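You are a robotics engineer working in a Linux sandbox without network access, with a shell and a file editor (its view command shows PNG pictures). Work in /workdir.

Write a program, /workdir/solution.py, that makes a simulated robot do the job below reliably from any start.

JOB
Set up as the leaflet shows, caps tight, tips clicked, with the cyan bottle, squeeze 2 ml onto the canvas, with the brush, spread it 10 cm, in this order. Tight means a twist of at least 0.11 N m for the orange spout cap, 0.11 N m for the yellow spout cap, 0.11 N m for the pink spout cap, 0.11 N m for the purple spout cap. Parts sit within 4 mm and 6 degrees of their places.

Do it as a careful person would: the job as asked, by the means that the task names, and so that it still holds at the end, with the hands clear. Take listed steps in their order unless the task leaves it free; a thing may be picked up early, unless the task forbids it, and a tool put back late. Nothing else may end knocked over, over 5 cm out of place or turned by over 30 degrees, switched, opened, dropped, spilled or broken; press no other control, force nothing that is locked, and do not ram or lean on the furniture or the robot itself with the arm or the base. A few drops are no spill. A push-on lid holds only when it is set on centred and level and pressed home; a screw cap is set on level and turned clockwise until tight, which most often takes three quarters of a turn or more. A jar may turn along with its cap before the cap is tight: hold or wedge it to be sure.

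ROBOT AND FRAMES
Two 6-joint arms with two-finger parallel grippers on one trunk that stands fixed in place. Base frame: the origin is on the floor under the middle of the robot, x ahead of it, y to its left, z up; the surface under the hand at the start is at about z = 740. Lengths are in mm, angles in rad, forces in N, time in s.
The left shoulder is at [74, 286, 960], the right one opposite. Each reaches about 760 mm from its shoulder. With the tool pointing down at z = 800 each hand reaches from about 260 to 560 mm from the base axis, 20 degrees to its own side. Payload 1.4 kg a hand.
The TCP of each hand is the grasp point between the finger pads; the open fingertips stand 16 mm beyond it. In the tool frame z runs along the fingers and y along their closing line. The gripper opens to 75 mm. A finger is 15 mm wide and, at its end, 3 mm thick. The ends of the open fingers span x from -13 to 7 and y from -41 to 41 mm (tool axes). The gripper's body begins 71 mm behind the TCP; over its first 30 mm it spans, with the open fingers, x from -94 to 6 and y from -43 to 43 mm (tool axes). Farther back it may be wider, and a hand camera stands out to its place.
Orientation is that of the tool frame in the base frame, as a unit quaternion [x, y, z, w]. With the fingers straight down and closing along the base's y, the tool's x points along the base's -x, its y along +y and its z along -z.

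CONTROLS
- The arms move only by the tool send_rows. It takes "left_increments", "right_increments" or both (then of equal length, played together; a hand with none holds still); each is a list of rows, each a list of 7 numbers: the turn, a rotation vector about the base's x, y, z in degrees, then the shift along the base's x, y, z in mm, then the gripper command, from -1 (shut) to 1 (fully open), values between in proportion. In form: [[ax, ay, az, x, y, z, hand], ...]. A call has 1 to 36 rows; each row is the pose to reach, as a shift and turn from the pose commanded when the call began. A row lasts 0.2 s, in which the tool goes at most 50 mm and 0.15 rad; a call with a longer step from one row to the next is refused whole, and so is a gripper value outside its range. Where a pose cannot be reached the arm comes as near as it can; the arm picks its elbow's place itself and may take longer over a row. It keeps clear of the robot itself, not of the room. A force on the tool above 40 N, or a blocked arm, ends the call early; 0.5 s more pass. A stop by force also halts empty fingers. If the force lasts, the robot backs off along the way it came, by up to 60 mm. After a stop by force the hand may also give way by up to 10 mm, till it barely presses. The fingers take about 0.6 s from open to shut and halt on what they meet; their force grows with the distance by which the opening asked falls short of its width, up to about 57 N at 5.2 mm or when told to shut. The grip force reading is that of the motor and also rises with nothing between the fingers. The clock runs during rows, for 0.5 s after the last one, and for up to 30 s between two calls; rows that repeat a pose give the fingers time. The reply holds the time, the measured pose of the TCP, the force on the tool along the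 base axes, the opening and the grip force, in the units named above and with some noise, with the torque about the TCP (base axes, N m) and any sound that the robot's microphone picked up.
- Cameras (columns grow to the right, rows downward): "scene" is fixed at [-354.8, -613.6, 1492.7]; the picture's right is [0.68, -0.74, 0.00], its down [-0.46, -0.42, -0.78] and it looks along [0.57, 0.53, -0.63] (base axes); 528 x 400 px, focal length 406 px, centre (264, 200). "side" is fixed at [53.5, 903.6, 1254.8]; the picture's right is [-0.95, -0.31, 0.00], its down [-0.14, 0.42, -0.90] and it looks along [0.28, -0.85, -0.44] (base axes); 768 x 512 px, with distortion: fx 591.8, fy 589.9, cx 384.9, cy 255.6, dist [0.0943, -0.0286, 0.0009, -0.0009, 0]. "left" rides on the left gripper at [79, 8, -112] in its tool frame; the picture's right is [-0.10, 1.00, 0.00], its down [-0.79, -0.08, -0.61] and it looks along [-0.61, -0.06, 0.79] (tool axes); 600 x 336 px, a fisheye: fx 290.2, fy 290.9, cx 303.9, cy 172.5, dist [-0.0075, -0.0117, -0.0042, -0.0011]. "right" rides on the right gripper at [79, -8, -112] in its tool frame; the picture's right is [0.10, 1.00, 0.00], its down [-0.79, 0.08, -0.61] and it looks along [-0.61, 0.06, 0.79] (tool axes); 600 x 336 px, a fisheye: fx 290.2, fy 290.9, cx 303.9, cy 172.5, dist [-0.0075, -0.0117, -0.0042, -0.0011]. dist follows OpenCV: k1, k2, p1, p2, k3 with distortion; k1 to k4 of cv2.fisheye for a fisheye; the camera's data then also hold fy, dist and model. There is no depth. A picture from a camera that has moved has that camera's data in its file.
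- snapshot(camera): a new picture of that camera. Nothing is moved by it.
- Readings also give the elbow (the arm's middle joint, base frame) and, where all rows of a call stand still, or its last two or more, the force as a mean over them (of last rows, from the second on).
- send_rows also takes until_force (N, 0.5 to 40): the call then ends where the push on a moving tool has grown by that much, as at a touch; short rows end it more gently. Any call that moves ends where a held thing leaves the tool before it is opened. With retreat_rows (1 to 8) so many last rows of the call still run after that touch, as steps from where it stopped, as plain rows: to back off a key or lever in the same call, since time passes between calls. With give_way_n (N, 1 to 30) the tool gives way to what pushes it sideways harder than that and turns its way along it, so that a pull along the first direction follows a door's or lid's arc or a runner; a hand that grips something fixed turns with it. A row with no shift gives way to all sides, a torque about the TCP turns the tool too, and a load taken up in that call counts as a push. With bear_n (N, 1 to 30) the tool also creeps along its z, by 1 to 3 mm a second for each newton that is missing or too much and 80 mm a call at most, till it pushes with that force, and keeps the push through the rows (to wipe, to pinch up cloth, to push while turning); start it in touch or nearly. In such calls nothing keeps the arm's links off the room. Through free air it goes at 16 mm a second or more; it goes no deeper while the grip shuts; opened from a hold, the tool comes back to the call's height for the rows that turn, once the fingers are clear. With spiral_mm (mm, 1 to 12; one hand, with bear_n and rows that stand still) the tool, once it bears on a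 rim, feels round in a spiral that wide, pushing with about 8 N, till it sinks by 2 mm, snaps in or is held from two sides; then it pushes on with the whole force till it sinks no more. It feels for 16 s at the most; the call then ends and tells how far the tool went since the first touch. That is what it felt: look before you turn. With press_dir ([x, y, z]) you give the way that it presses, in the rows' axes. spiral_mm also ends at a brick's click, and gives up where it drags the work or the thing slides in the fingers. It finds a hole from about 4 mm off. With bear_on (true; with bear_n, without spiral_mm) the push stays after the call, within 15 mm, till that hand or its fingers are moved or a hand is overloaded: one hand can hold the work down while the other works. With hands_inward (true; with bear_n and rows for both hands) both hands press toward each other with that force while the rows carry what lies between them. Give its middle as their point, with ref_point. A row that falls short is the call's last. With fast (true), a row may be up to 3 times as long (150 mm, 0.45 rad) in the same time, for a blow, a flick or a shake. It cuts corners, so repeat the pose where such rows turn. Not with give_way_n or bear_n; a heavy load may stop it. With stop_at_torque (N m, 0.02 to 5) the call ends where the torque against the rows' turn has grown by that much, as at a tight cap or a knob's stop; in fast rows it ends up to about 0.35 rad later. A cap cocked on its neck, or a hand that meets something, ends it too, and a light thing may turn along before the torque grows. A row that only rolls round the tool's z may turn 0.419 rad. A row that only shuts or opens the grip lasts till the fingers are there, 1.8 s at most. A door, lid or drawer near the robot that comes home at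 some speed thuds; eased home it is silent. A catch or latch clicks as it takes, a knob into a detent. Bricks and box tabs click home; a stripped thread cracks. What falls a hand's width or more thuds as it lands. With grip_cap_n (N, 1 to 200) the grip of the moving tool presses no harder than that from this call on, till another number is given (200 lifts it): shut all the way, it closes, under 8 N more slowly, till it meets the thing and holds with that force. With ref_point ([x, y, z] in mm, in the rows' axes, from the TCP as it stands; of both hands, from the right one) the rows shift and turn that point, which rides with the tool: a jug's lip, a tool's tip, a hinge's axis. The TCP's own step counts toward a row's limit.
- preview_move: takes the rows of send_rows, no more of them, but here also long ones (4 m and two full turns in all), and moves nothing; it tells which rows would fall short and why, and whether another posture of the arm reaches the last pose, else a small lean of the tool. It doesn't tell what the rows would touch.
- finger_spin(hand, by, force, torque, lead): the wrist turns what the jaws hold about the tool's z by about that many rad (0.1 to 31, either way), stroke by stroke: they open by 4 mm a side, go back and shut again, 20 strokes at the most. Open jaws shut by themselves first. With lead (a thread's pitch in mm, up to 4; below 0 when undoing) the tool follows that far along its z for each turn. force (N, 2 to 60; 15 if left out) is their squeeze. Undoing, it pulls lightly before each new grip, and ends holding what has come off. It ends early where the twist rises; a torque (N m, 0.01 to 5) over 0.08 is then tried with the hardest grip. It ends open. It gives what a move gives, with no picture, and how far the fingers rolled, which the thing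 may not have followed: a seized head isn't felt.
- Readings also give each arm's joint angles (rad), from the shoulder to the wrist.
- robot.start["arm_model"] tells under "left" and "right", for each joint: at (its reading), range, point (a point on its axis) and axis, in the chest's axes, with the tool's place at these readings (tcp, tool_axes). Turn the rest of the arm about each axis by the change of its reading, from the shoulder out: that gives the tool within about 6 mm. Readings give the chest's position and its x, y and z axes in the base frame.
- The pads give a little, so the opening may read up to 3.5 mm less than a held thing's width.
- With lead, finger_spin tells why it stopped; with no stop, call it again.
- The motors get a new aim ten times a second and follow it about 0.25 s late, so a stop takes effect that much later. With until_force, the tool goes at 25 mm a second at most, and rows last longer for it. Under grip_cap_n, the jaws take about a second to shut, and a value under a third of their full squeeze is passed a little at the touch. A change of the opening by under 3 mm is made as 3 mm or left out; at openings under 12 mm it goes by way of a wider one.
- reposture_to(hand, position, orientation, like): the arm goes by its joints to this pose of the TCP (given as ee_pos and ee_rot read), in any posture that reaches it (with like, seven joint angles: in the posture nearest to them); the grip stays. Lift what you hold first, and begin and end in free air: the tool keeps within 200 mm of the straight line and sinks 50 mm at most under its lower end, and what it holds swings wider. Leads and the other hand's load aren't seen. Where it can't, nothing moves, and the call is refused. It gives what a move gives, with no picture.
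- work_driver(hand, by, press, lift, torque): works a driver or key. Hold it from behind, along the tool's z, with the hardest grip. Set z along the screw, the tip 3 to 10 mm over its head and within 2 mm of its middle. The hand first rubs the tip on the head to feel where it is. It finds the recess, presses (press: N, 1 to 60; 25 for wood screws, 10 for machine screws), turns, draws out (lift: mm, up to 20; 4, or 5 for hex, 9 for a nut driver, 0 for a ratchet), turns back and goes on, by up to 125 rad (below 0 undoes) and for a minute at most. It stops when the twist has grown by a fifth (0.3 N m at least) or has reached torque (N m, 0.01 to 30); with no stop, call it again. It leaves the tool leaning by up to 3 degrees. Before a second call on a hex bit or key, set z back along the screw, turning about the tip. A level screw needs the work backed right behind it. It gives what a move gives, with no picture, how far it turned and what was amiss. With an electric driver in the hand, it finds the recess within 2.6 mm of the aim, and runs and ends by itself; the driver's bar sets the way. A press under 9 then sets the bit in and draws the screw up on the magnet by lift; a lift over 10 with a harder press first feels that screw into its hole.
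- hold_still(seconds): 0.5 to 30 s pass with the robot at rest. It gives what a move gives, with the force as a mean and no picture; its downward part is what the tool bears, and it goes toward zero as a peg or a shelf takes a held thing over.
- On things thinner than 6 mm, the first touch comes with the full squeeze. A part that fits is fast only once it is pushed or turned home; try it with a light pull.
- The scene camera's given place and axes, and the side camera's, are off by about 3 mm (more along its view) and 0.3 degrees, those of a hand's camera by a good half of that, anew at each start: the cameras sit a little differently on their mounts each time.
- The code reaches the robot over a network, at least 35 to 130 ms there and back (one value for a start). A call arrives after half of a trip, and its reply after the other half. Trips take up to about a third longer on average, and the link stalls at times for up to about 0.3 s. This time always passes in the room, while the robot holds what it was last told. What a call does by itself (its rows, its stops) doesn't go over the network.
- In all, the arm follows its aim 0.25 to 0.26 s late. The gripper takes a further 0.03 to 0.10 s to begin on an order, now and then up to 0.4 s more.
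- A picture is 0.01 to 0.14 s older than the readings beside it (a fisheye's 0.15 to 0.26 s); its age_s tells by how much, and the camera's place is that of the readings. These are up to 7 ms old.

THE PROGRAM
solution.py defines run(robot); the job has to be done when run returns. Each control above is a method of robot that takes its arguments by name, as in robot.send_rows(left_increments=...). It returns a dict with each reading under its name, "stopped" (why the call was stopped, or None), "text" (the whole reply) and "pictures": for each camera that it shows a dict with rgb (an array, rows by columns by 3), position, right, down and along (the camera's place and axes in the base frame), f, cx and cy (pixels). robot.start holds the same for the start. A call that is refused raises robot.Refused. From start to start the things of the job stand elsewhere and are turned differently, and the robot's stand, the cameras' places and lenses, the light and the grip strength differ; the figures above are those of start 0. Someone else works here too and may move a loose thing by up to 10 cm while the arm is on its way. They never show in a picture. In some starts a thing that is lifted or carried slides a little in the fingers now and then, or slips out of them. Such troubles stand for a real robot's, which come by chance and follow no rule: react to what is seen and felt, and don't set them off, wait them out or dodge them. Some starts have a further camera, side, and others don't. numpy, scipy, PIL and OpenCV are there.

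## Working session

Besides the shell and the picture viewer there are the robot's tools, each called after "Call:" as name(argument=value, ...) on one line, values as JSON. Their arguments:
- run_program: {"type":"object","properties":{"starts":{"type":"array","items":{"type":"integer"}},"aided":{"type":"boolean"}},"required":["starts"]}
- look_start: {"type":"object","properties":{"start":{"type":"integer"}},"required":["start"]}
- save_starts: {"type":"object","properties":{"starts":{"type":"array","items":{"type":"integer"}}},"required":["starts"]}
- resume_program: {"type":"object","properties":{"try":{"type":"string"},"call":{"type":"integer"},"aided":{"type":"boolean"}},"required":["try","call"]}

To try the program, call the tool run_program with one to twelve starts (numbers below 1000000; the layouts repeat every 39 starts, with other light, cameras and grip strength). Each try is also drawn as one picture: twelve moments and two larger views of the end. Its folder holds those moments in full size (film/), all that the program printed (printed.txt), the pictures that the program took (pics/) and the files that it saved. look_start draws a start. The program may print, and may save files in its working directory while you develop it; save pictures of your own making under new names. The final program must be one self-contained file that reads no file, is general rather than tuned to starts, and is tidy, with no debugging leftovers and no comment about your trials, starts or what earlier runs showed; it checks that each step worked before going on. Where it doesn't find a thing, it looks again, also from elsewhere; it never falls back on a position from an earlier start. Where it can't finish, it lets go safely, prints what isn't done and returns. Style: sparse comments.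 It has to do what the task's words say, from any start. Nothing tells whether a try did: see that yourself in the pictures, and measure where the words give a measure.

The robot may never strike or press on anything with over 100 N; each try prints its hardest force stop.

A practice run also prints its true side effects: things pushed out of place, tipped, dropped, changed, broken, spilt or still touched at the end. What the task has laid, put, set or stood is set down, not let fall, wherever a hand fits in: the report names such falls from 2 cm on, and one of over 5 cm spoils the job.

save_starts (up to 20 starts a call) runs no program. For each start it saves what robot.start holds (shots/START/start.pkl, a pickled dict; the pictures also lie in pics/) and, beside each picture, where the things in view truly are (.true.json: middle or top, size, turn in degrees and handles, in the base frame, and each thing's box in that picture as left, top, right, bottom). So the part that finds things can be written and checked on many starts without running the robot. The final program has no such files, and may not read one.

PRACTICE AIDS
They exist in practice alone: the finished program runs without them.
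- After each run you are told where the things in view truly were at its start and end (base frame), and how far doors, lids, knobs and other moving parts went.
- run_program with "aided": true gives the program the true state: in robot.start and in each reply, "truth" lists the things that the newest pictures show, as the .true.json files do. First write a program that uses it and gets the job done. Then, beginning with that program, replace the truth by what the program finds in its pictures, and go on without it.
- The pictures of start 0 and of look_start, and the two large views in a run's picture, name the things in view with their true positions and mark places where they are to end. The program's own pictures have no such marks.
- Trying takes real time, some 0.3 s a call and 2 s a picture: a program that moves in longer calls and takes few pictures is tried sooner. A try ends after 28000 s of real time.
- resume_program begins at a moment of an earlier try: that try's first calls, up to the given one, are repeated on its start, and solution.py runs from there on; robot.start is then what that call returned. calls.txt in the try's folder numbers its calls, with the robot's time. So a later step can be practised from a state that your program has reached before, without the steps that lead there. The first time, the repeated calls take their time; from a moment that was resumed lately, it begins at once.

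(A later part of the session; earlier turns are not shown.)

```bash
cd /workdir/w; cat src/d_arm.py src/e_world.py
```

```text
# ---------------------------------------------------------------- moving an arm

STIFFNESS = np.array([80.0, 80.0, 80.0, 10.0, 10.0, 10.0])
FRICTION = np.array([4.5, 11.0, -11.0, 9.0, -5.0, 4.5]) * 1e-3
FINGER_BALLS = np.array([(3.5, 1.5, 14.5, 2), (-4, 1.5, 12.5, 2), (2.5, 2.5, 3, 3), (-12, 2.5, 1, 3), (1.5, 4, -11, 5),
                         (-10, 4, -11, 5), (-22, 3, -12, 5), (-2, 8, -28, 10), (-28, 5, -28, 9), (-7, 13, -50, 16),
                         (-35, 10, -52, 16), (-7, 13, -64, 16), (-55, 10, -64, 18)], float)
HAND_BALLS = np.vstack([np.c_[grid((-12, -44, -76), (-26, 0, 26), [-86]), np.full(9, 23)],
                        [(-44, 0, -115, 36), (-44, 0, -150, 38), (8, 0, -113, 13), (32, 0, -113, 12), (56, 0, -113, 12)]])


class Slipped(Failed):
    """The thing has left the fingers."""


def ramp(length, stride):
    """Shares of a way for successive rows, easing in and out."""
    count = max(int(np.ceil(length / stride)), 1)
    speeds = np.r_[0.5, np.ones(count - 1), 0.5] if count < 3 else np.r_[0.35, 0.7, np.ones(count - 2), 0.65, 0.3]
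    return np.cumsum(speeds) / speeds.sum()


class Arm:
    """One arm. Its joints are springs with friction, so a force is made by aiming them past their goals."""

    def __init__(self, robot, calibration, side):
        self.robot, self.calibration, self.side = robot, calibration, side
        self.read(robot.start)
        self.goal, self.aim, self.opening = self.q, self.q, self.gap
        self.drift, self.trim, self.bias, self.bare_bias = np.zeros((4, 6))
        self.force = np.zeros(3)
        self.held = None

    def read(self, reply):
        pose = rigid(reply[self.side + "_ee_pos"], Rotation.from_quat(reply[self.side + "_ee_rot"]).as_matrix())
        self.q = solve_joints(inverse(FEET[self.side]) @ pose)
        self.gap = reply[self.side + "_finger_gap"]

    @property
    def pose(self):
        return self.calibration.tool(self.side, self.q, self.drift, self.trim)

    @property
    def target(self):
        return self.calibration.tool(self.side, self.goal, self.drift, self.trim)

    def motors(self, poses):
        return self.calibration.motors(self.side, poses, self.drift, self.trim)

    def balls(self, q, gap, load=True):
        """Centres and radii of balls that cover the fingers, the hand, what it holds, and the arm."""
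        frames = links(q + self.calibration.joint_error(self.side, q, 0.0) + self.trim)
        shoulder, elbow, pitch, yaw, tool = (self.calibration.foot(self.side) @ frame for frame in frames)
        finger = FINGER_BALLS + (0, gap / 2, 0, 0)
        hand = np.vstack([np.stack([finger, finger * (1, -1, 1, 1)], 1).reshape(-1, 4), HAND_BALLS,
                          np.r_[self.calibration.mount(self.side)[:3, 3], 18]])
        if load and self.held is not None:
            filling = self.held.balls()
            hand = np.vstack([hand, np.c_[apply(self.held.local, filling[:, :3]), filling[:, 3]]])
        centres = [apply(tool, hand[:, :3]), apply(yaw, [(0, 0, 0), (0, 0, 35)]),
                   apply(pitch, [(0, 0, 0)]), apply(elbow @ turn("y", q[..., 2] - np.pi / 2), grid((0, 60, 120, 180), [0], [50])),
                   apply(shoulder @ turn("y", q[..., 1]), grid([0], [0], (140, 200, 264)))]
        return np.concatenate(centres, -2), np.r_[hand[:, 3], np.full(10, 45.0)]

    def windup(self, q, force):
        """How far the aims must lead the joints for the tool to exert a force."""
        places = links(q[..., None, :] + np.vstack([np.zeros(6), np.eye(6) * 1e-5]))[-1][..., :3, 3]
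        return ((places[..., 1:, :] - places[..., :1, :]) * force[..., None, :]).sum(-1) / 1e-2 / STIFFNESS

    def play(self, path, opening=None, force=None, rest=0, shake=0.0, **options):
        """Goes through joint angles, one set a row; the force changes evenly on the way. Tells if it got through."""
        path, force = np.array(path), self.force if force is None else np.asarray(force, float)
        if joint_room(path).min() < min(joint_room(self.goal), 0) - 0.01:
            raise Failed("a place is out of reach")
        aims = path + self.windup(path, np.linspace(self.force, force, len(path) + 1)[1:]) + self.bias + shake
        for q in path:
            self.drift, self.goal = np.clip(self.drift + (q - self.goal) / 0.0016, -1, 1), q
        self.force = force
        self.opening = self.opening if opening is None else opening
        return self.send(list(aims) + [aims[-1]] * rest, **options)

    def send(self, aims, **options):
        rows, last = [], self.aim
        for aim in np.clip(aims, JOINT_LOW - 0.03, JOINT_HIGH + 0.03):
            step = difference(*links(np.array([aim, last]))[-1])
            rows += list(np.linspace(last, aim, 2 + int(max(norm(step[:3]) / 47, norm(step[3:]) / 0.14)))[1:])
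            last = aim
        for part in np.array_split(np.array(rows), 1 + (len(rows) - 1) // 36):
            steps = difference(links(part)[-1], links(self.aim)[-1])
            increments = np.c_[steps[:, 3:] / DEG, steps[:, :3], np.full(len(part), np.clip(self.opening / 37.5 - 1, -1, 1))]
            reply = self.robot.send_rows(**{self.side + "_increments": increments.tolist()}, **options)
            self.read(reply)
            self.aim = part[-1]
            DEV.sent(self, reply, options)  # dev
            if reply["stopped"]:
                self.aim = self.goal = self.q
                self.bias, self.force = np.zeros(6), np.zeros(3)
                return False
        return True

    def follow(self, corners, stride=36.0, **options):
        """Goes straight in joint space from corner to corner."""
        corners = np.vstack([self.goal, corners])
        length = np.r_[0, np.cumsum(joint_way(corners[:-1], corners[1:]) + 1e-6)]
        at = ramp(length[-1], stride) * length[-1]
        return self.play(np.stack([np.interp(at, length, c) for c in corners.T], 1), **options)

    def glide(self, pose, stride=12.0, **options):
        """Goes straight to a pose."""
        step = difference(pose, self.target)
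        shares = ramp(max(norm(step[:3]), 250 * norm(step[3:])), stride)
        return self.play(self.motors(nudged(self.target, shares[:, None] * step)), **options)

    def wiggle(self, path, amplitudes):
        """Goes along a path with a shake that takes the friction out of the joints."""
        shake = np.outer(np.r_[amplitudes * (-1) ** np.arange(len(path)), 0], FRICTION)
        through = self.play(np.vstack([path, path[-1]]), shake=shake)
        self.drift = np.zeros(6)
        return through

    def settle(self, pose):
        """Comes to rest at a near pose, and learns from the miss."""
        self.drift = np.zeros(6)
        want = self.motors(pose)
        lead = int(joint_way(self.goal, want) / 10)
        path = np.vstack([np.linspace(self.goal, want, lead + 2)[1:], np.tile(want, (10, 1))])
        if self.wiggle(path, np.r_[np.zeros(lead), np.linspace(2.3, 0.5, 11)]):
            miss = difference(pose, self.pose)
            DEV.note("settle", miss * (1, 1, 1, 1000, 1000, 1000))  # dev
            if norm(miss[:3]) < 20:
                self.bias = self.bias + np.interp(norm(miss[:2]), (0.8, 2.5), (0.3, 0.8)) * (want - self.q)

    def grip(self, opening, squeeze=None):
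        self.opening = opening
        return self.send([self.aim], **({} if squeeze is None else {"grip_cap_n": squeeze}))


def joint_way(a, b):
    """About how far the hand goes between two sets of joint angles."""
    return norm((a - b) * (450, 400, 350, 330, 330, 300))


# ---------------------------------------------------------------- what is known of the room

PARKED = {"left": np.array([0.35, 0.0, 1.6, 1.25, 0.0, 0.0]), "right": np.array([-0.15, 0.0, 1.6, 1.25, 0.0, 0.0])}
SURVEY = {"left": [(290, 90, 960, -35, -5), (290, 240, 960, -20, -8), (280, 380, 960, 10, -8), (420, 250, 960, -60, 25),
                   (380, 160, 940, -10, 15)],
          "right": [(290, -90, 975, 35, -3), (280, -270, 975, 20, -5), (270, -400, 975, -10, -5), (440, -320, 975, 0, 12),
                    (430, -230, 975, 65, 25), (400, -160, 975, 10, 15)]}


def crowding(clearance):
    return np.where(clearance > 0, (7 / (np.abs(clearance) + 1.5)) ** 2, np.inf)


class World:
    """The arms, the things, and the ways of looking at them and of moving among them."""

    def __init__(self, robot):
        self.robot, self.calibration = robot, Calibration()
        self.arms = [Arm(robot, self.calibration, side) for side in FEET]
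        self.tray = Thing("tray", "tray")
        self.tray.put(self.calibration.tray())
        self.canvas, self.brush = Thing("canvas", "canvas", "marble"), Thing("brush", "brush", "orange")
        self.cyan, self.cup = Thing("cyan bottle", "squeeze bottle", "teal"), Thing("drip cup", "cup", "hollow")
        self.risers = [Thing("riser", "riser", "sky") for _ in FRAMES]
        self.bottles, self.caps, self.tips = ([Thing(f"{colour} {kind}", kind, colour) for colour in COLOURS]
                                              for kind in ("bottle", "cap", "tip"))
        self.things = [self.canvas, self.brush, *self.risers, self.cyan, *self.bottles, self.cup, *self.caps, *self.tips]
        self.fixtures = [self.tray]
        self.plate = Thing("base plate", "room", pieces=[block((-90, 172), (-445, 445), (790, 862))])
        self.plate.put(np.eye(4))
        self.room = [self.plate]
        self.white = {}

    def other(self, arm):
        return self.arms[arm is self.arms[0]]

    def solids(self, *without):
        return [thing for thing in self.fixtures + self.things if thing.local is not None
                and not any(thing is left or thing.rides_on(left) for left in without)]

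    def standing(self, *without):
        return [thing for thing in self.solids(*without) if thing in self.fixtures or not thing.lost]

    def on_table(self, place):
        x, y = apply(inverse(self.tray.pose), place)[0, :2]
        return -215 < x < 340 and abs(y) < 700 and not (-80 < x < 175 and abs(y) < 170)

    # Looking

    def look(self, arm):
        """Takes a picture and learns from the tray in it where the camera is."""
        picture = self.robot.snapshot(camera=arm.side)["pictures"][arm.side]
        arm.q = solve_joints(inverse(FEET[arm.side]) @ View.stated_pose(picture) @ inverse(MOUNTS[arm.side]))
        view = View(picture, *self.calibration.expect(arm.side, arm.q, arm.drift))
        view.arm, view.q, view.drift = arm, arm.q, arm.drift
        view.clear &= 1 - view.silhouette(finger_hulls(arm.gap), 3, self.calibration.mount(arm.side))
        centres, radii = self.other(arm).balls(self.other(arm).q, self.other(arm).gap)
        for pixel, size in zip(view.project(centres), radii / norm(centres - view.eye) * view.focal[0]):
            cv2.circle(view.clear, tuple(map(int, pixel)), int(1.1 * size) + 2, 0, -1)
        view.white = self.white.get(arm.side, view.white)
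        view.placed = self.place_view(view)
        if view.placed:
            arm.trim = self.calibration.trim(arm.side, arm.q, arm.drift, view.pose)
            if arm.side not in self.white and view.balance(apply(self.tray.pose, BARE_TABLE)):
                self.white[arm.side] = view.white
        else:
            view.pose = arm.pose @ self.calibration.mount(arm.side)
            view.doubt = spread(0.7, 0.15)
        DEV.viewed(self, view)  # dev
        return view

    def place_view(self, view):
        """Fits a view to the tray, which may have slid; tells whether that worked."""
        calibration, tray, state = self.calibration, self.tray.pose, (view.arm.side, view.q, view.drift)
        hidden = view.silhouette([hull for thing in self.solids(self.plate) if thing is not self.tray
                                  and norm(thing.pose[:2, 3] - view.eye[:2]) < 700 for hull in thing.hulls()], 2)
        saved = calibration.covariance.copy()
        best = None
        for slide in (0, 4, 50):
            calibration.loosen_tray(slide, slide / 5)
            view.pose, view.doubt = calibration.expect(*state)
            vague = view.doubt.diagonal()[:3].max() > 3 ** 2 or view.doubt.diagonal()[3:].max() > (0.7 * DEG) ** 2
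            start = None
            if view.doubt.diagonal()[:3].max() > 12 ** 2 or view.doubt.diagonal()[3:].max() > (1.2 * DEG) ** 2:
                start = nudged(view.pose, search(lambda x: tray_match(view, tray, nudged(view.pose, x), hidden), view.doubt))
            fit = fit_camera(view, tray, start, hidden, (8, 5, 3, 2) if vague else (5, 3, 2))
            if fit is None:
                break
            step = difference(fit[0], view.pose)
            surprise = step @ np.linalg.solve(view.doubt, step)
            DEV.note("tray", slide, fit[3], surprise, step * (1, 1, 1, 57.3, 57.3, 57.3))  # dev
            if fit[3] > (0.7 if slide > 10 else 0.55) and surprise < 25:
                best = fit
                break
        if best is None:
            calibration.covariance = saved
            view.pose, view.doubt = calibration.expect(*state)
            return False
        view.doubt = np.linalg.inv(np.linalg.inv(view.doubt) + best[1]) + spread(0.15, 0.03)
        view.pose = calibration.learn(*state, *best[:3])
        self.tray.put(calibration.tray())
        return True

    def level_of(self, thing):
        return TABLE + 50 if thing is self.canvas else TABLE

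    def seek(self, thing, views, within=np.inf):
        """Searches the views for a thing, near its last place if asked; tells whether it was found."""
        others = self.standing(thing)

        def allowed(place):
            return (self.on_table(place) and (thing.local is None or norm(place - thing.pose[:3, 3]) < within)
                    and all(other.distance(place[None] + (0, 0, 8))[0] > 4 for other in others))

        found = find(thing, views, self.level_of(thing), others, allowed)
        DEV.note("seek", thing.name, found and (round(float(found[0]), 2), found[1][:3, 3]))  # dev
        if found is None or found[0] < thing.convincing:
            return False
        thing.put(found[1])
        thing.doubt, thing.lost = found[2], False
        return True

    def refit(self, thing, view, slide=4.0):
        """Measures a standing thing anew. Gives None if it is out of sight, else whether it is there."""
        others = self.standing(thing)
        pose, doubt = fit_thing(thing, thing.pose, resting(thing, slide), [view], others)
        score, count = likeness(thing, pose, [view], others)
        DEV.note("refit", thing.name, score, count, difference(pose, thing.pose) * (1, 1, 1, 57.3, 57.3, 57.3), np.sqrt(doubt.diagonal()[:2]))  # dev
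        if count < 10:
            return None
        if score < thing.convincing:
            return False
        thing.put(pose, thing.carrier)
        thing.doubt, thing.lost = doubt, False
        return True

    def review(self, view):
        """Checks the loose things in a view and follows those that have been moved."""
        for thing in self.things:
            if thing.carrier is None and not thing.lost and norm(thing.pose[:3, 3] - view.eye) < 480:
                score, count = likeness(thing, thing.pose, [view], self.standing(thing))
                if count >= 16 and score < 0.6 * thing.convincing and self.refit(thing, view) is False:
                    thing.lost = True
        for thing in self.things:
            if thing.lost:
                self.seek(thing, [view], 140)

    def viewpoints(self, arm, middle, without, floor):
        """Joint angles from which the hand's camera has a free sight of a place, the best first."""
        foot = FEET[arm.side][:3, 3]
        bearing = np.arctan2(middle[1] - foot[1], middle[0] - foot[0])
        swing, tilt, reach, aside = grid(np.arange(-60, 61, 20), (-20, -8, 4, 16, 28, 40), (210, 260, 320, 390, 470), (-0.45, 0, 0.45)).T
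        poses = hand_pose(np.zeros(3), bearing + swing * DEG, tilt * DEG)
        cameras = poses @ self.calibration.mount(arm.side)
        rays = (cameras[:, :3, :3] @ np.c_[aside, 0 * aside - 0.36, 0 * aside + 1][..., None])[..., 0]
        eyes = middle - rays / norm(rays)[:, None] * reach[:, None]
        poses[:, :3, 3] = eyes - cameras[:, :3, 3]
        q = arm.motors(poses)
        cost = reach / 100 + 4 * (1 + rays[:, 2] / norm(rays)) + 1.5 * np.abs(aside) + joint_way(q, arm.goal) / 400
        for other in self.solids(arm, *without):
            for piece in other.pieces:
                cost += 5 * pierces(piece, apply(inverse(other.pose), middle)[0], apply(inverse(other.pose), eyes), 6.0, False)
        good = np.flatnonzero((joint_room(q) > 0.05) & (poses[:, 2, 3] > floor))
        if len(good):
            good = good[self.clearance(arm, q[good], 60, partner=False) > 25]
        return q[good[np.argsort(cost[good])]]

    def look_at(self, arm, thing, floor=TABLE + 185, opening=None):
        """Looks at a thing from above, with the other hand if this one cannot."""
        for arm in arm, self.other(arm):
            choices = self.viewpoints(arm, apply(thing.pose, thing.middle)[0], (thing,), floor)
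            if len(choices):
                break
        else:
            raise Failed(f"the {thing.name} cannot be looked at")
        self.make_way(arm)
        self.travel(arm, choices[0], opening)
        view = self.look(arm)
        self.review(view)
        return view

    def survey(self):
        """Calibrates both hands on the tray and finds all things."""
        views = []
        for arm in self.arms:
            self.travel(arm, PARKED[arm.side], opening=10, careful=False)
        for arm in self.arms:
            for x, y, z, azimuth, tilt in SURVEY[arm.side]:
                self.travel(arm, arm.motors(hand_pose((x, y, z), azimuth * DEG, tilt * DEG)), careful=False)
                views.append(self.look(arm))
            self.travel(arm, PARKED[arm.side], careful=False)
        if len(self.white) < 2:
            raise Failed("the tray was not found")
        for view in views:
            view.white, view.cache = self.white[view.arm.side], {}
            view.pose, view.doubt = self.calibration.expect(view.arm.side, view.q, view.drift)
            fit = fit_camera(view, self.tray.pose)
            if fit is not None and fit[3] > 0.55:
                view.pose = fit[0]
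        for thing in self.things:
            self.seek(thing, views)
        self.furnish()
        DEV.surveyed(self, views)  # dev

    def furnish(self):
        """Adds the canvas's stand, the wall and the room that the leaflet may take."""
        tray = self.tray.pose
        deepest = max([apply(inverse(tray), thing.pose[:3, 3])[0, 0] for thing in self.things if not thing.lost] + [155])
        wedges = [Piece([(x + dx, y, TABLE + z) for y in ys for dx, z in ((0, 0), (125, 280), (300, 0), (300, 280))])
                  for x, ys in ((183, (-190, 300)), (deepest + 35, (-360, -190)))]
        behind = Thing("leaflet", "room", pieces=wedges + [block((-300, 500), (-800, -720), (TABLE, 1400))])
        behind.put(tray)
        self.room = [self.plate, behind]
        if not self.canvas.lost:
            stand = Thing("stand", "stand")
            stand.put(self.canvas.pose @ shift(0, 0, -50))
            self.fixtures = [self.tray, stand]

    # Moving

    def clearance(self, arm, q, gap, without=(), load=True, partner=True):
        """The least distance between the arm and the room, for each set of joint angles."""
        centres, radii = arm.balls(q, gap, load)
        above = centres[..., 2] - radii - TABLE
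        # The fingertips may go right down to the table.
        above[..., :8] += 12
        least = above.min(-1)
        low, high = centres.min((0, 1)) - 90, centres.max((0, 1)) + 90
        for thing in self.solids(arm, *without) + self.room:
            middle = apply(thing.pose, thing.middle)[0]
            if norm(middle - np.clip(middle, low, high)) < thing.radius:
                least = np.minimum(least, (thing.distance(centres) - radii).min(-1))
        if partner:
            there, sizes = self.other(arm).balls(self.other(arm).q, self.other(arm).gap)
            apart = cdist(centres.reshape(-1, 3), there[18:]) - sizes[18:]
            least = np.minimum(least, (apart.min(1).reshape(centres.shape[:2]) - radii).min(-1) - 30)
        return least

    def route(self, arm, goal, gap, upright):
        """Corners of a free way in joint space, as short and as roomy as can be found."""
        ends = np.array([arm.goal, goal])
        poses = self.calibration.tool(arm.side, ends)
        inward = (FEET[arm.side][:3, 3] - poses[:, :3, 3]) * (1, 1, 0)
        inward /= norm(inward)[:, None]
        rng = np.random.default_rng(1)
        lifts = grid((0, 35, 80, 130), (0, 35, 80, 130))
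        plain = np.zeros((len(lifts), 2, 3))
        plain[..., 2] = lifts
        varied = rng.uniform(0, 120, (40, 2, 1)) * inward + rng.uniform((-25, -25, 20), (25, 25, 220), (40, 2, 3))
        best = np.inf, None
        for offsets in (plain, varied):
            vias = np.clip(arm.motors(shift(*np.moveaxis(offsets, -1, 0)) @ poses), JOINT_LOW + 0.02, JOINT_HIGH - 0.02)
            for pair in vias:
                corners = np.vstack([ends[0], pair, ends[1]])
                length = np.r_[0, np.cumsum(joint_way(corners[:-1], corners[1:]) + 1e-6)]
                if length[-1] / 100 > best[0]:
                    continue
                at = np.linspace(0, length[-1], 3 + int(length[-1] / 22))[1:-1]
                q = np.stack([np.interp(at, length, c) for c in corners.T], 1)
                allowance = np.clip(18 - 0.3 * np.minimum(at, length[-1] - at), 0, None)
                cost = length[-1] / 100 + 3 * crowding(self.clearance(arm, q, gap) - 10 + allowance).max()
                if upright:
                    cost += (lean(self.calibration.tool(arm.side, q) @ arm.held.local).max() / (14 * DEG)) ** 4
                if cost < best[0]:
                    best = cost, corners[1:]
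            if best[0] < joint_way(*ends) / 100 + 4:
                break
        if best[1] is None:
            raise Failed("no free way for the arm")
        return best[1]

    def travel(self, arm, goal, opening=None, careful=True, upright=None, rest=1):
        gap = max(arm.gap, opening or 0)
        upright = arm.held is not None if upright is None else upright
        corners = self.route(arm, goal, gap, upright) if careful else [goal]
        arm.trim = np.zeros(6)
        if not arm.follow(corners, 40.0 if arm.held is None else 30.0, opening=opening, rest=rest):
            raise Failed("the arm was stopped on its way")

    def make_way(self, arm):
        other = self.other(arm)
        if joint_way(other.goal, PARKED[other.side]) > 20:
            self.travel(other, PARKED[other.side], rest=0)
```

```bash
cd /workdir/w; cat src/f_hands.py; cat build.py devhooks.py ed.py xc.py x2.py
```

```text
# ---------------------------------------------------------------- picking up and setting down

# Width between the fingers, height of their lowest corner, squeeze, weight.
GRIPS = {"riser": (35.5, 46.0, 25.0, 0.1), "bottle": (23.6, 97.0, 30.0, 1.0), "cap": (32.0, 2.5, 15.0, 0.0),
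         "tip": (13.0, 4.0, 15.0, 0.0), "cup": (47.5, 42.0, 6.0, 0.1)}
TILTS = np.array([-16, -8, 0, 8, 16, 24, 31, 37, 42, 46, 50, 55, 60, 66, 72]) * DEG
RISE = 32.0


def holds_of(thing):
    """Tool poses in a thing's frame, one for each tilt."""
    height = GRIPS[thing.kind][1] + 5.5 * (np.abs(np.sin(TILTS)) + np.cos(TILTS))
    return hand_pose(np.outer(height, (0, 0, 1)), 0.0, TILTS) @ shift(0, 0, -11)


def spins_of(thing):
    return turn("z", np.arange(thing.fold) * 2 * np.pi / thing.fold)


class Site:
    """Where a thing is to go: a pose on a carrier, which it enters from above by some depth."""

    def __init__(self, carrier, local, depth=0.0):
        self.carrier, self.local, self.depth = carrier, local, depth

    @property
    def pose(self):
        return self.local if self.carrier is None else self.carrier.pose @ self.local


class Hands(World):
    def rate(self, arm, thing, site, holds):
        """The cost of coming straight down to a thing at a site, for each hold and each spin of the thing."""
        tools = site.pose @ spins_of(thing) @ holds[:, None]
        q = arm.motors(shift(0, 0, np.linspace(0, RISE + site.depth, 3))[:, None, None] @ tools)
        room = joint_room(q).min(0)
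        good, cost = room > 0.0, np.full(room.shape, np.inf)
        if good.any():
            clearance = self.clearance(arm, q[:, good].reshape(-1, 6), GRIPS[thing.kind][0] + 14, (thing,), False, False)
            cost[good] = (crowding(clearance.reshape(3, -1).min(0) - 1) + (0.12 / (room[good] + 0.02)) ** 2
                          + 0.25 * (q[0, good, 4:] ** 2).sum(-1) + (np.pi - lean(tools[good])) ** 2)
        return cost

    def spots(self, thing, count):
        """Free places on the table that both arms can reach."""
        places = apply(self.tray.pose, grid(np.arange(-170, 130, 30), np.arange(-390, 391, 30), [TABLE]))
        free = np.min([other.distance(places + (0, 0, height)) for other in self.solids(thing) + self.room for height in (8, 50)], 0)
        reach = np.max([norm(places[:, :2] - foot[:2, 3]) for foot in FEET.values()], 0)
        cost = crowding((free - 28) / 3) + (reach / 480) ** 6
        chosen = []
        while len(chosen) < count and np.isfinite(cost.min()):
            chosen.append(places[cost.argmin()])
            cost[norm(places - chosen[-1]) < 55] = np.inf
        return chosen

    def leg(self, thing, start, end):
        """The best way for one arm to take a thing from site to site: (cost, arm, hold)."""
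        holds, best = holds_of(thing), (np.inf, None, None)
        for arm in self.arms:
            there = self.rate(arm, thing, end, holds).min(1)
            if np.isfinite(there.min()):
                cost = self.rate(arm, thing, start, holds) + there[:, None]
                tilt, spin = np.unravel_index(cost.argmin(), cost.shape)
                if cost.min() < best[0]:
                    best = cost.min(), arm, spins_of(thing)[spin] @ holds[tilt]
        return best

    def plan(self, thing, site):
        """The next move of a thing toward its site, straight or by way of a stop: (cost, arm, hold, site)."""
        start = Site(None, thing.pose)
        best = *self.leg(thing, start, site), site
        for place in self.spots(thing, 5) if best[0] > 9 else ():
            for angle in (0, 30, 60) if thing.fold == 4 else (0,):
                stop = Site(None, shift(*place) @ turn("z", angle * DEG))
                cost, arm, hold = self.leg(thing, start, stop)
                if cost + 5 < best[0]:
                    cost += 5 + self.leg(thing, stop, site)[0]
                    best = (cost, arm, hold, stop) if cost < best[0] else best
        DEV.note("plan", thing.name, best[0], best[1] and best[1].side, "direct" if best[3] is site else best[3].pose[:2, 3], best[1] and 180 - lean(best[2]) / DEG)  # dev
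        return best

    def pick(self, arm, thing, hold):
        width, _, squeeze, weight = GRIPS[thing.kind]
        above = shift(0, 0, RISE)
        self.travel(arm, arm.motors(above @ thing.pose @ hold), width + 14)
        view = self.look(arm)
        there = self.refit(thing, view, 1.5)
        DEV.draw(self, view, "pick", [thing])  # dev
        if there is False:
            raise Failed(f"the {thing.name} is no longer there")
        arm.settle(shift(0, 0, 6) @ thing.pose @ hold)
        arm.glide(shift(0, 0, -2.5) @ thing.pose @ hold, 4.0)
        DEV.note("at grasp", difference(thing.pose @ hold, arm.pose)[:3])  # dev
        arm.grip(0, squeeze)
        if abs(arm.gap - width + 1) > 4:
            arm.grip(width + 14)
            arm.glide(above @ arm.target)
            raise Failed(f"the fingers missed the {thing.name}")
        offset = (inverse(thing.pose @ hold) @ arm.pose)[:3, 3]
        thing.carrier, thing.local, arm.held = arm, shift(-offset[0], 0, -offset[2]) @ inverse(hold), thing
        arm.bare_bias = arm.bias
        arm.glide(above @ arm.target, force=(0, 0, weight))

    def check_hold(self, arm, view, slide=1.5):
        """Measures how the thing lies in the hand."""
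        thing, tool = arm.held, view.pose @ inverse(self.calibration.mount(arm.side))
        axes = np.kron(np.eye(2), tool[:3, :3])
        lever = np.eye(6)
        lever[:3, 3:] = np.cross(thing.local[:3, 3] - (0, 0, 11), np.eye(3))
        doubt = axes @ lever @ spread((slide, 0.7, slide), (0.3, slide, 0.3)) @ lever.T @ axes.T
        saved, view.doubt = view.doubt, spread(0.1, 0.02)
        pose, doubt = fit_thing(thing, tool @ thing.local, doubt, [view], ())
        view.doubt = saved
        score, count = likeness(thing, pose, [view], ())
        DEV.note("hold", thing.name, score, count, difference(inverse(tool) @ pose, thing.local) * (1, 1, 1, 57.3, 57.3, 57.3), np.sqrt(doubt.diagonal()) * (1, 1, 1, 57.3, 57.3, 57.3))  # dev
        if score > thing.convincing:
            thing.local = inverse(tool) @ pose
        DEV.draw(self, view, "hold", [thing])  # dev

    def bring(self, arm, site):
        """Carries the held thing to just above its site; gives the tool's pose as a function of height."""
        thing = arm.held
        cost = self.rate(arm, thing, site, inverse(thing.local)[None])[0]
        if np.isinf(cost.min()):
            raise Failed(f"the {thing.name} cannot be brought to its place")
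        spin = spins_of(thing)[cost.argmin()]

        def tool(height, x=0.0, y=0.0):
            return shift(x, y, height) @ site.pose @ spin @ inverse(thing.local)

        self.travel(arm, arm.motors(tool(site.depth + RISE)))
        self.check_hold(arm, self.look(arm))
        for _ in range(3):
            arm.settle(tool(site.depth + 5))
            self.check_hold(arm, self.look(arm), 0.5)
            miss = difference(thing.pose, site.pose)
            DEV.note("hover", miss[:3], lean(thing.pose) / DEG)  # dev
            if norm(miss[:2]) < 1.2:
                break
        return tool

    def release(self, arm, site):
        thing, arm.held = arm.held, None
        pose = thing.pose
        pose = shift(pose[0, 3], pose[1, 3], site.pose[2, 3]) @ turn("z", heading(pose))
        thing.put(pose, site.carrier)
        arm.grip(GRIPS[thing.kind][0] + 12)
        arm.bias = arm.bare_bias
        arm.glide(shift(0, 0, RISE) @ arm.target, force=np.zeros(3))

    def enter(self, arm, site, tool, radius):
        """Lowers the held thing onto the site's rim and circles there lightly, so that it drops in."""
        row = np.arange(22)
        height = np.interp(row, (-1, 6), (site.depth + 5, max(site.depth - 7, -3)))
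        circle = np.interp(row, (3, 8, 16, 20), (0, 0.6, 1, 0)) * radius * np.exp(0.9j * row)
        arm.wiggle(arm.motors(tool(height, circle.real, circle.imag)), np.interp(row, (0, 16, 21), (1.2, 1.6, 0.4)))
        height = difference(arm.pose, tool(0))[2]
        DEV.note("entered", difference(arm.pose, tool(0))[:3])  # dev
        return height < site.depth - 2

    def set_down(self, arm, site):
        tool = self.bring(arm, site)
        if site.depth:
            self.enter(arm, site, tool, 1.8)
        arm.glide(tool(-3), 5.0, force=(0, 0, -1), rest=1)
        DEV.note("down", difference(arm.pose, tool(0)) * (1, 1, 1, 57.3, 57.3, 57.3))  # dev
        self.check_hold(arm, self.look(arm), 1.0)
        self.release(arm, site)
        self.calibration.loosen_tray(0.5, 0.1)

    def move(self, thing, site):
        while thing.carrier is None:
            _, arm, hold, end = self.plan(thing, site)
            self.refit(thing, self.look_at(arm, thing))
            _, arm, hold, end = self.plan(thing, site)
            self.make_way(arm)
            self.pick(arm, thing, hold)
            self.set_down(arm, end)
            view = self.look_at(arm, thing, TABLE + 110)
            self.refit(thing, view)
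            DEV.note("placed", thing.name, difference(thing.pose, end.pose) * (1, 1, 1, 57.3, 57.3, 57.3))  # dev
            DEV.draw(self, view, "placed", [thing])  # dev
import sys,glob,re
src=''.join(open(f).read() for f in sorted(glob.glob('/workdir/w/src/*.py')))
if len(sys.argv)>1 and sys.argv[1]=='final':
    src=''.join(l for l in src.splitlines(True) if not l.rstrip().endswith('# dev'))
else:
    src+=open('/workdir/w/devhooks.py').read()+''.join('\n\n'+open(f).read() for f in sys.argv[1:])
compile(src,'solution.py','exec')
open('/workdir/solution.py','w').write(src); print(len(src.splitlines()),'lines')


import pickle, time, os
from PIL import Image, ImageDraw
np.set_printoptions(precision=2, suppress=True, linewidth=200)


class Dev:
    def __init__(self):
        self.log, self.n, self.calls, self.t, self.sends = None, 0, 0, 0, []
        self.quiet = False
    def note(self, *a):
        if self.log is None:
            self.log = open("log.txt", "w")
        print(f"[{self.calls} t{self.t:.0f} c{time.process_time():.0f}]", *[f"{x:.2f}" if isinstance(x, (float, np.floating)) else x for x in a], file=self.log, flush=True)
    def sent(self, arm, reply, options):
        self.t = reply["t"]
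        s = arm.side
        self.note("  sent", s[0], "lag", ((arm.aim - arm.q) * 1000).round(), "miss", difference(arm.target, arm.pose)[:3].round(1), "gap", arm.gap, "gf", reply[s + "_grip_force"],
                  "F", reply.get(s + "_mean force", reply[s + "_ft_force"]), "T", reply[s + "_wrist_torque"], options or "", reply["stopped"] or "")
        extra = [l for l in reply["text"].split("\n") if not l.startswith(("t:", "left_", "right_", "chest ", "left joints", "right joints")) and l.strip()]
        if extra and extra != [reply["stopped"]]:
            self.note("  TEXT", extra)
    def viewed(self, world, view):
        self.n += 1
        view.n = self.n
        self.note("view", self.n, view.arm.side, "placed" if view.placed else "-", "tray", world.calibration.x[-3:] * (1, 1, 57.3))
    def draw(self, world, view, tag="", things=None, scale=1.5):
        im = Image.fromarray(view.rgb).resize((int(view.rgb.shape[1] * scale), int(view.rgb.shape[0] * scale)), Image.BICUBIC)
        d = ImageDraw.Draw(im)
        for t in things or world.things:
            if t.local is None or norm(t.pose[:3, 3] - view.eye) > 700: continue
            for paint, pts, n, dep in outline(view, t, t.pose, world.solids() if things else ()):
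                for x, y in (view.project(apply(t.pose, pts)) + 0.5) * scale - 0.5: d.point((x, y), fill=(255, 0, 0) if t.lost else (0, 255, 0))
        P = apply(world.tray.pose, TRAY_POINTS)
        for x, y in (view.project(P)[view.sees(P)] + 0.5) * scale - 0.5: d.point((x, y), fill=(255, 255, 0))
        im = im.rotate(180) if view.fisheye else im
        ImageDraw.Draw(im).text((5, 20), f"{view.n} {tag}", fill=(255, 255, 0))
        os.makedirs("v", exist_ok=True); im.save(f"v/{view.n:03d}.jpg", quality=88)
    def surveyed(self, world, views):
        for v in views: self.draw(world, v, "survey")
        for t in world.things: self.note(t.name, None if t.lost else (t.pose[:3, 3], heading(t.pose) / DEG))
        for side in FEET: self.note(side, world.calibration.part(side)[:18] / DEG, world.calibration.part(side)[18:24], world.calibration.part(side)[24:] / DEG)
    def save(self, world, name):
        pickle.dump(dict(state=freeze(world), calls=self.calls, n=self.n), open(f"state_{name}.pkl", "wb"))
        self.note("SAVED", name, "call", self.calls)


def freeze(obj):
    import io
    class P(pickle.Pickler):
        def persistent_id(self, o):
            if isinstance(o, Counting): return "robot"
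            if isinstance(o, type) and globals().get(o.__name__) is o and o.__module__ == __name__: return "class " + o.__name__
    b = io.BytesIO(); P(b).dump(obj); return b.getvalue()


def thaw(path, robot=None):
    import io
    D = pickle.load(open(path, "rb"))
    class U(pickle.Unpickler):
        def persistent_load(self, pid): return robot if pid == "robot" else globals()[pid[6:]]
    DEV.calls, DEV.n = D["calls"], D["n"]
    return U(io.BytesIO(D["state"])).load()


class Counting:
    """Counts the calls and keeps the replies for a replay."""
    def __init__(self, robot):
        self.robot, self.start, self.Refused = robot, robot.start, robot.Refused
        self.file = open("replies.pkl", "wb")
        self.keep(robot.start, "start", {})
    def keep(self, reply, name, kw):
        slim = dict(reply)
        if name != "start":
            slim["pictures"] = {c: dict(p, rgb=cv2.imencode(".png", p["rgb"])[1]) for c, p in (reply.get("pictures") or {}).items()}
        pickle.dump((name, kw, slim), self.file); self.file.flush()
    def __getattr__(self, name):
        if name.startswith("__"): raise AttributeError(name)
        def call(**kw):
            reply = getattr(self.robot, name)(**kw)
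            DEV.calls += 1
            self.keep(reply, name, kw)
            return reply
        return call


DEV = Dev()
def edit(p,*pairs):
    p='/workdir/w/src/'+p if '/' not in p else p
    s=open(p).read()
    for pair in pairs:
        if len(pair)==2:
            a,b=pair; assert a in s,(p,a); s=s.replace(a,b)
        else:
            a,e,b=pair; i=s.index(a); j=s.index(e,i) if e else len(s); s=s[:i]+b+s[j:]
    open(p,'w').write(s)
def wrench(arm, about):
    q = arm.q
    T = links(q[None] + np.vstack([np.zeros(6), np.eye(6) * 1e-5]))[-1]
    T = T @ shift(*apply(inverse(arm.pose), about)[0])
    J = difference(T[1:], T[0]) / 1e-5 * (1e-3, 1e-3, 1e-3, 1, 1, 1)
    return np.linalg.solve(J, STIFFNESS * (arm.aim - arm.bias - arm.q))
D6 = (1, 1, 1, 57.3, 57.3, 57.3)
def truth_of(w, *names, camera="right"):
    r = w.robot.snapshot(camera=camera)
    T = r.get("truth") or []
    if isinstance(T, dict): T = T.get("things", T)
    return [t for n in names for t in T if n in str(t.get("name"))] if names else T
def run(robot):
    w = Hands(Counting(robot)); w.survey()
    todo = list(w.risers)
    for x, y in FRAMES:
        site = Site(w.tray, shift(x, y, MAT), 3.3)
        t = min(todo, key=lambda t: w.plan(t, site)[0]); todo.remove(t)
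        w.move(t, site)
    DEV.save(w, "risers")
    for t, (x, y) in zip(w.bottles, HOLES):
        w.move(t, Site(w.tray, shift(x, y, MAT), 23.6))
    DEV.save(w, "bottles")
```

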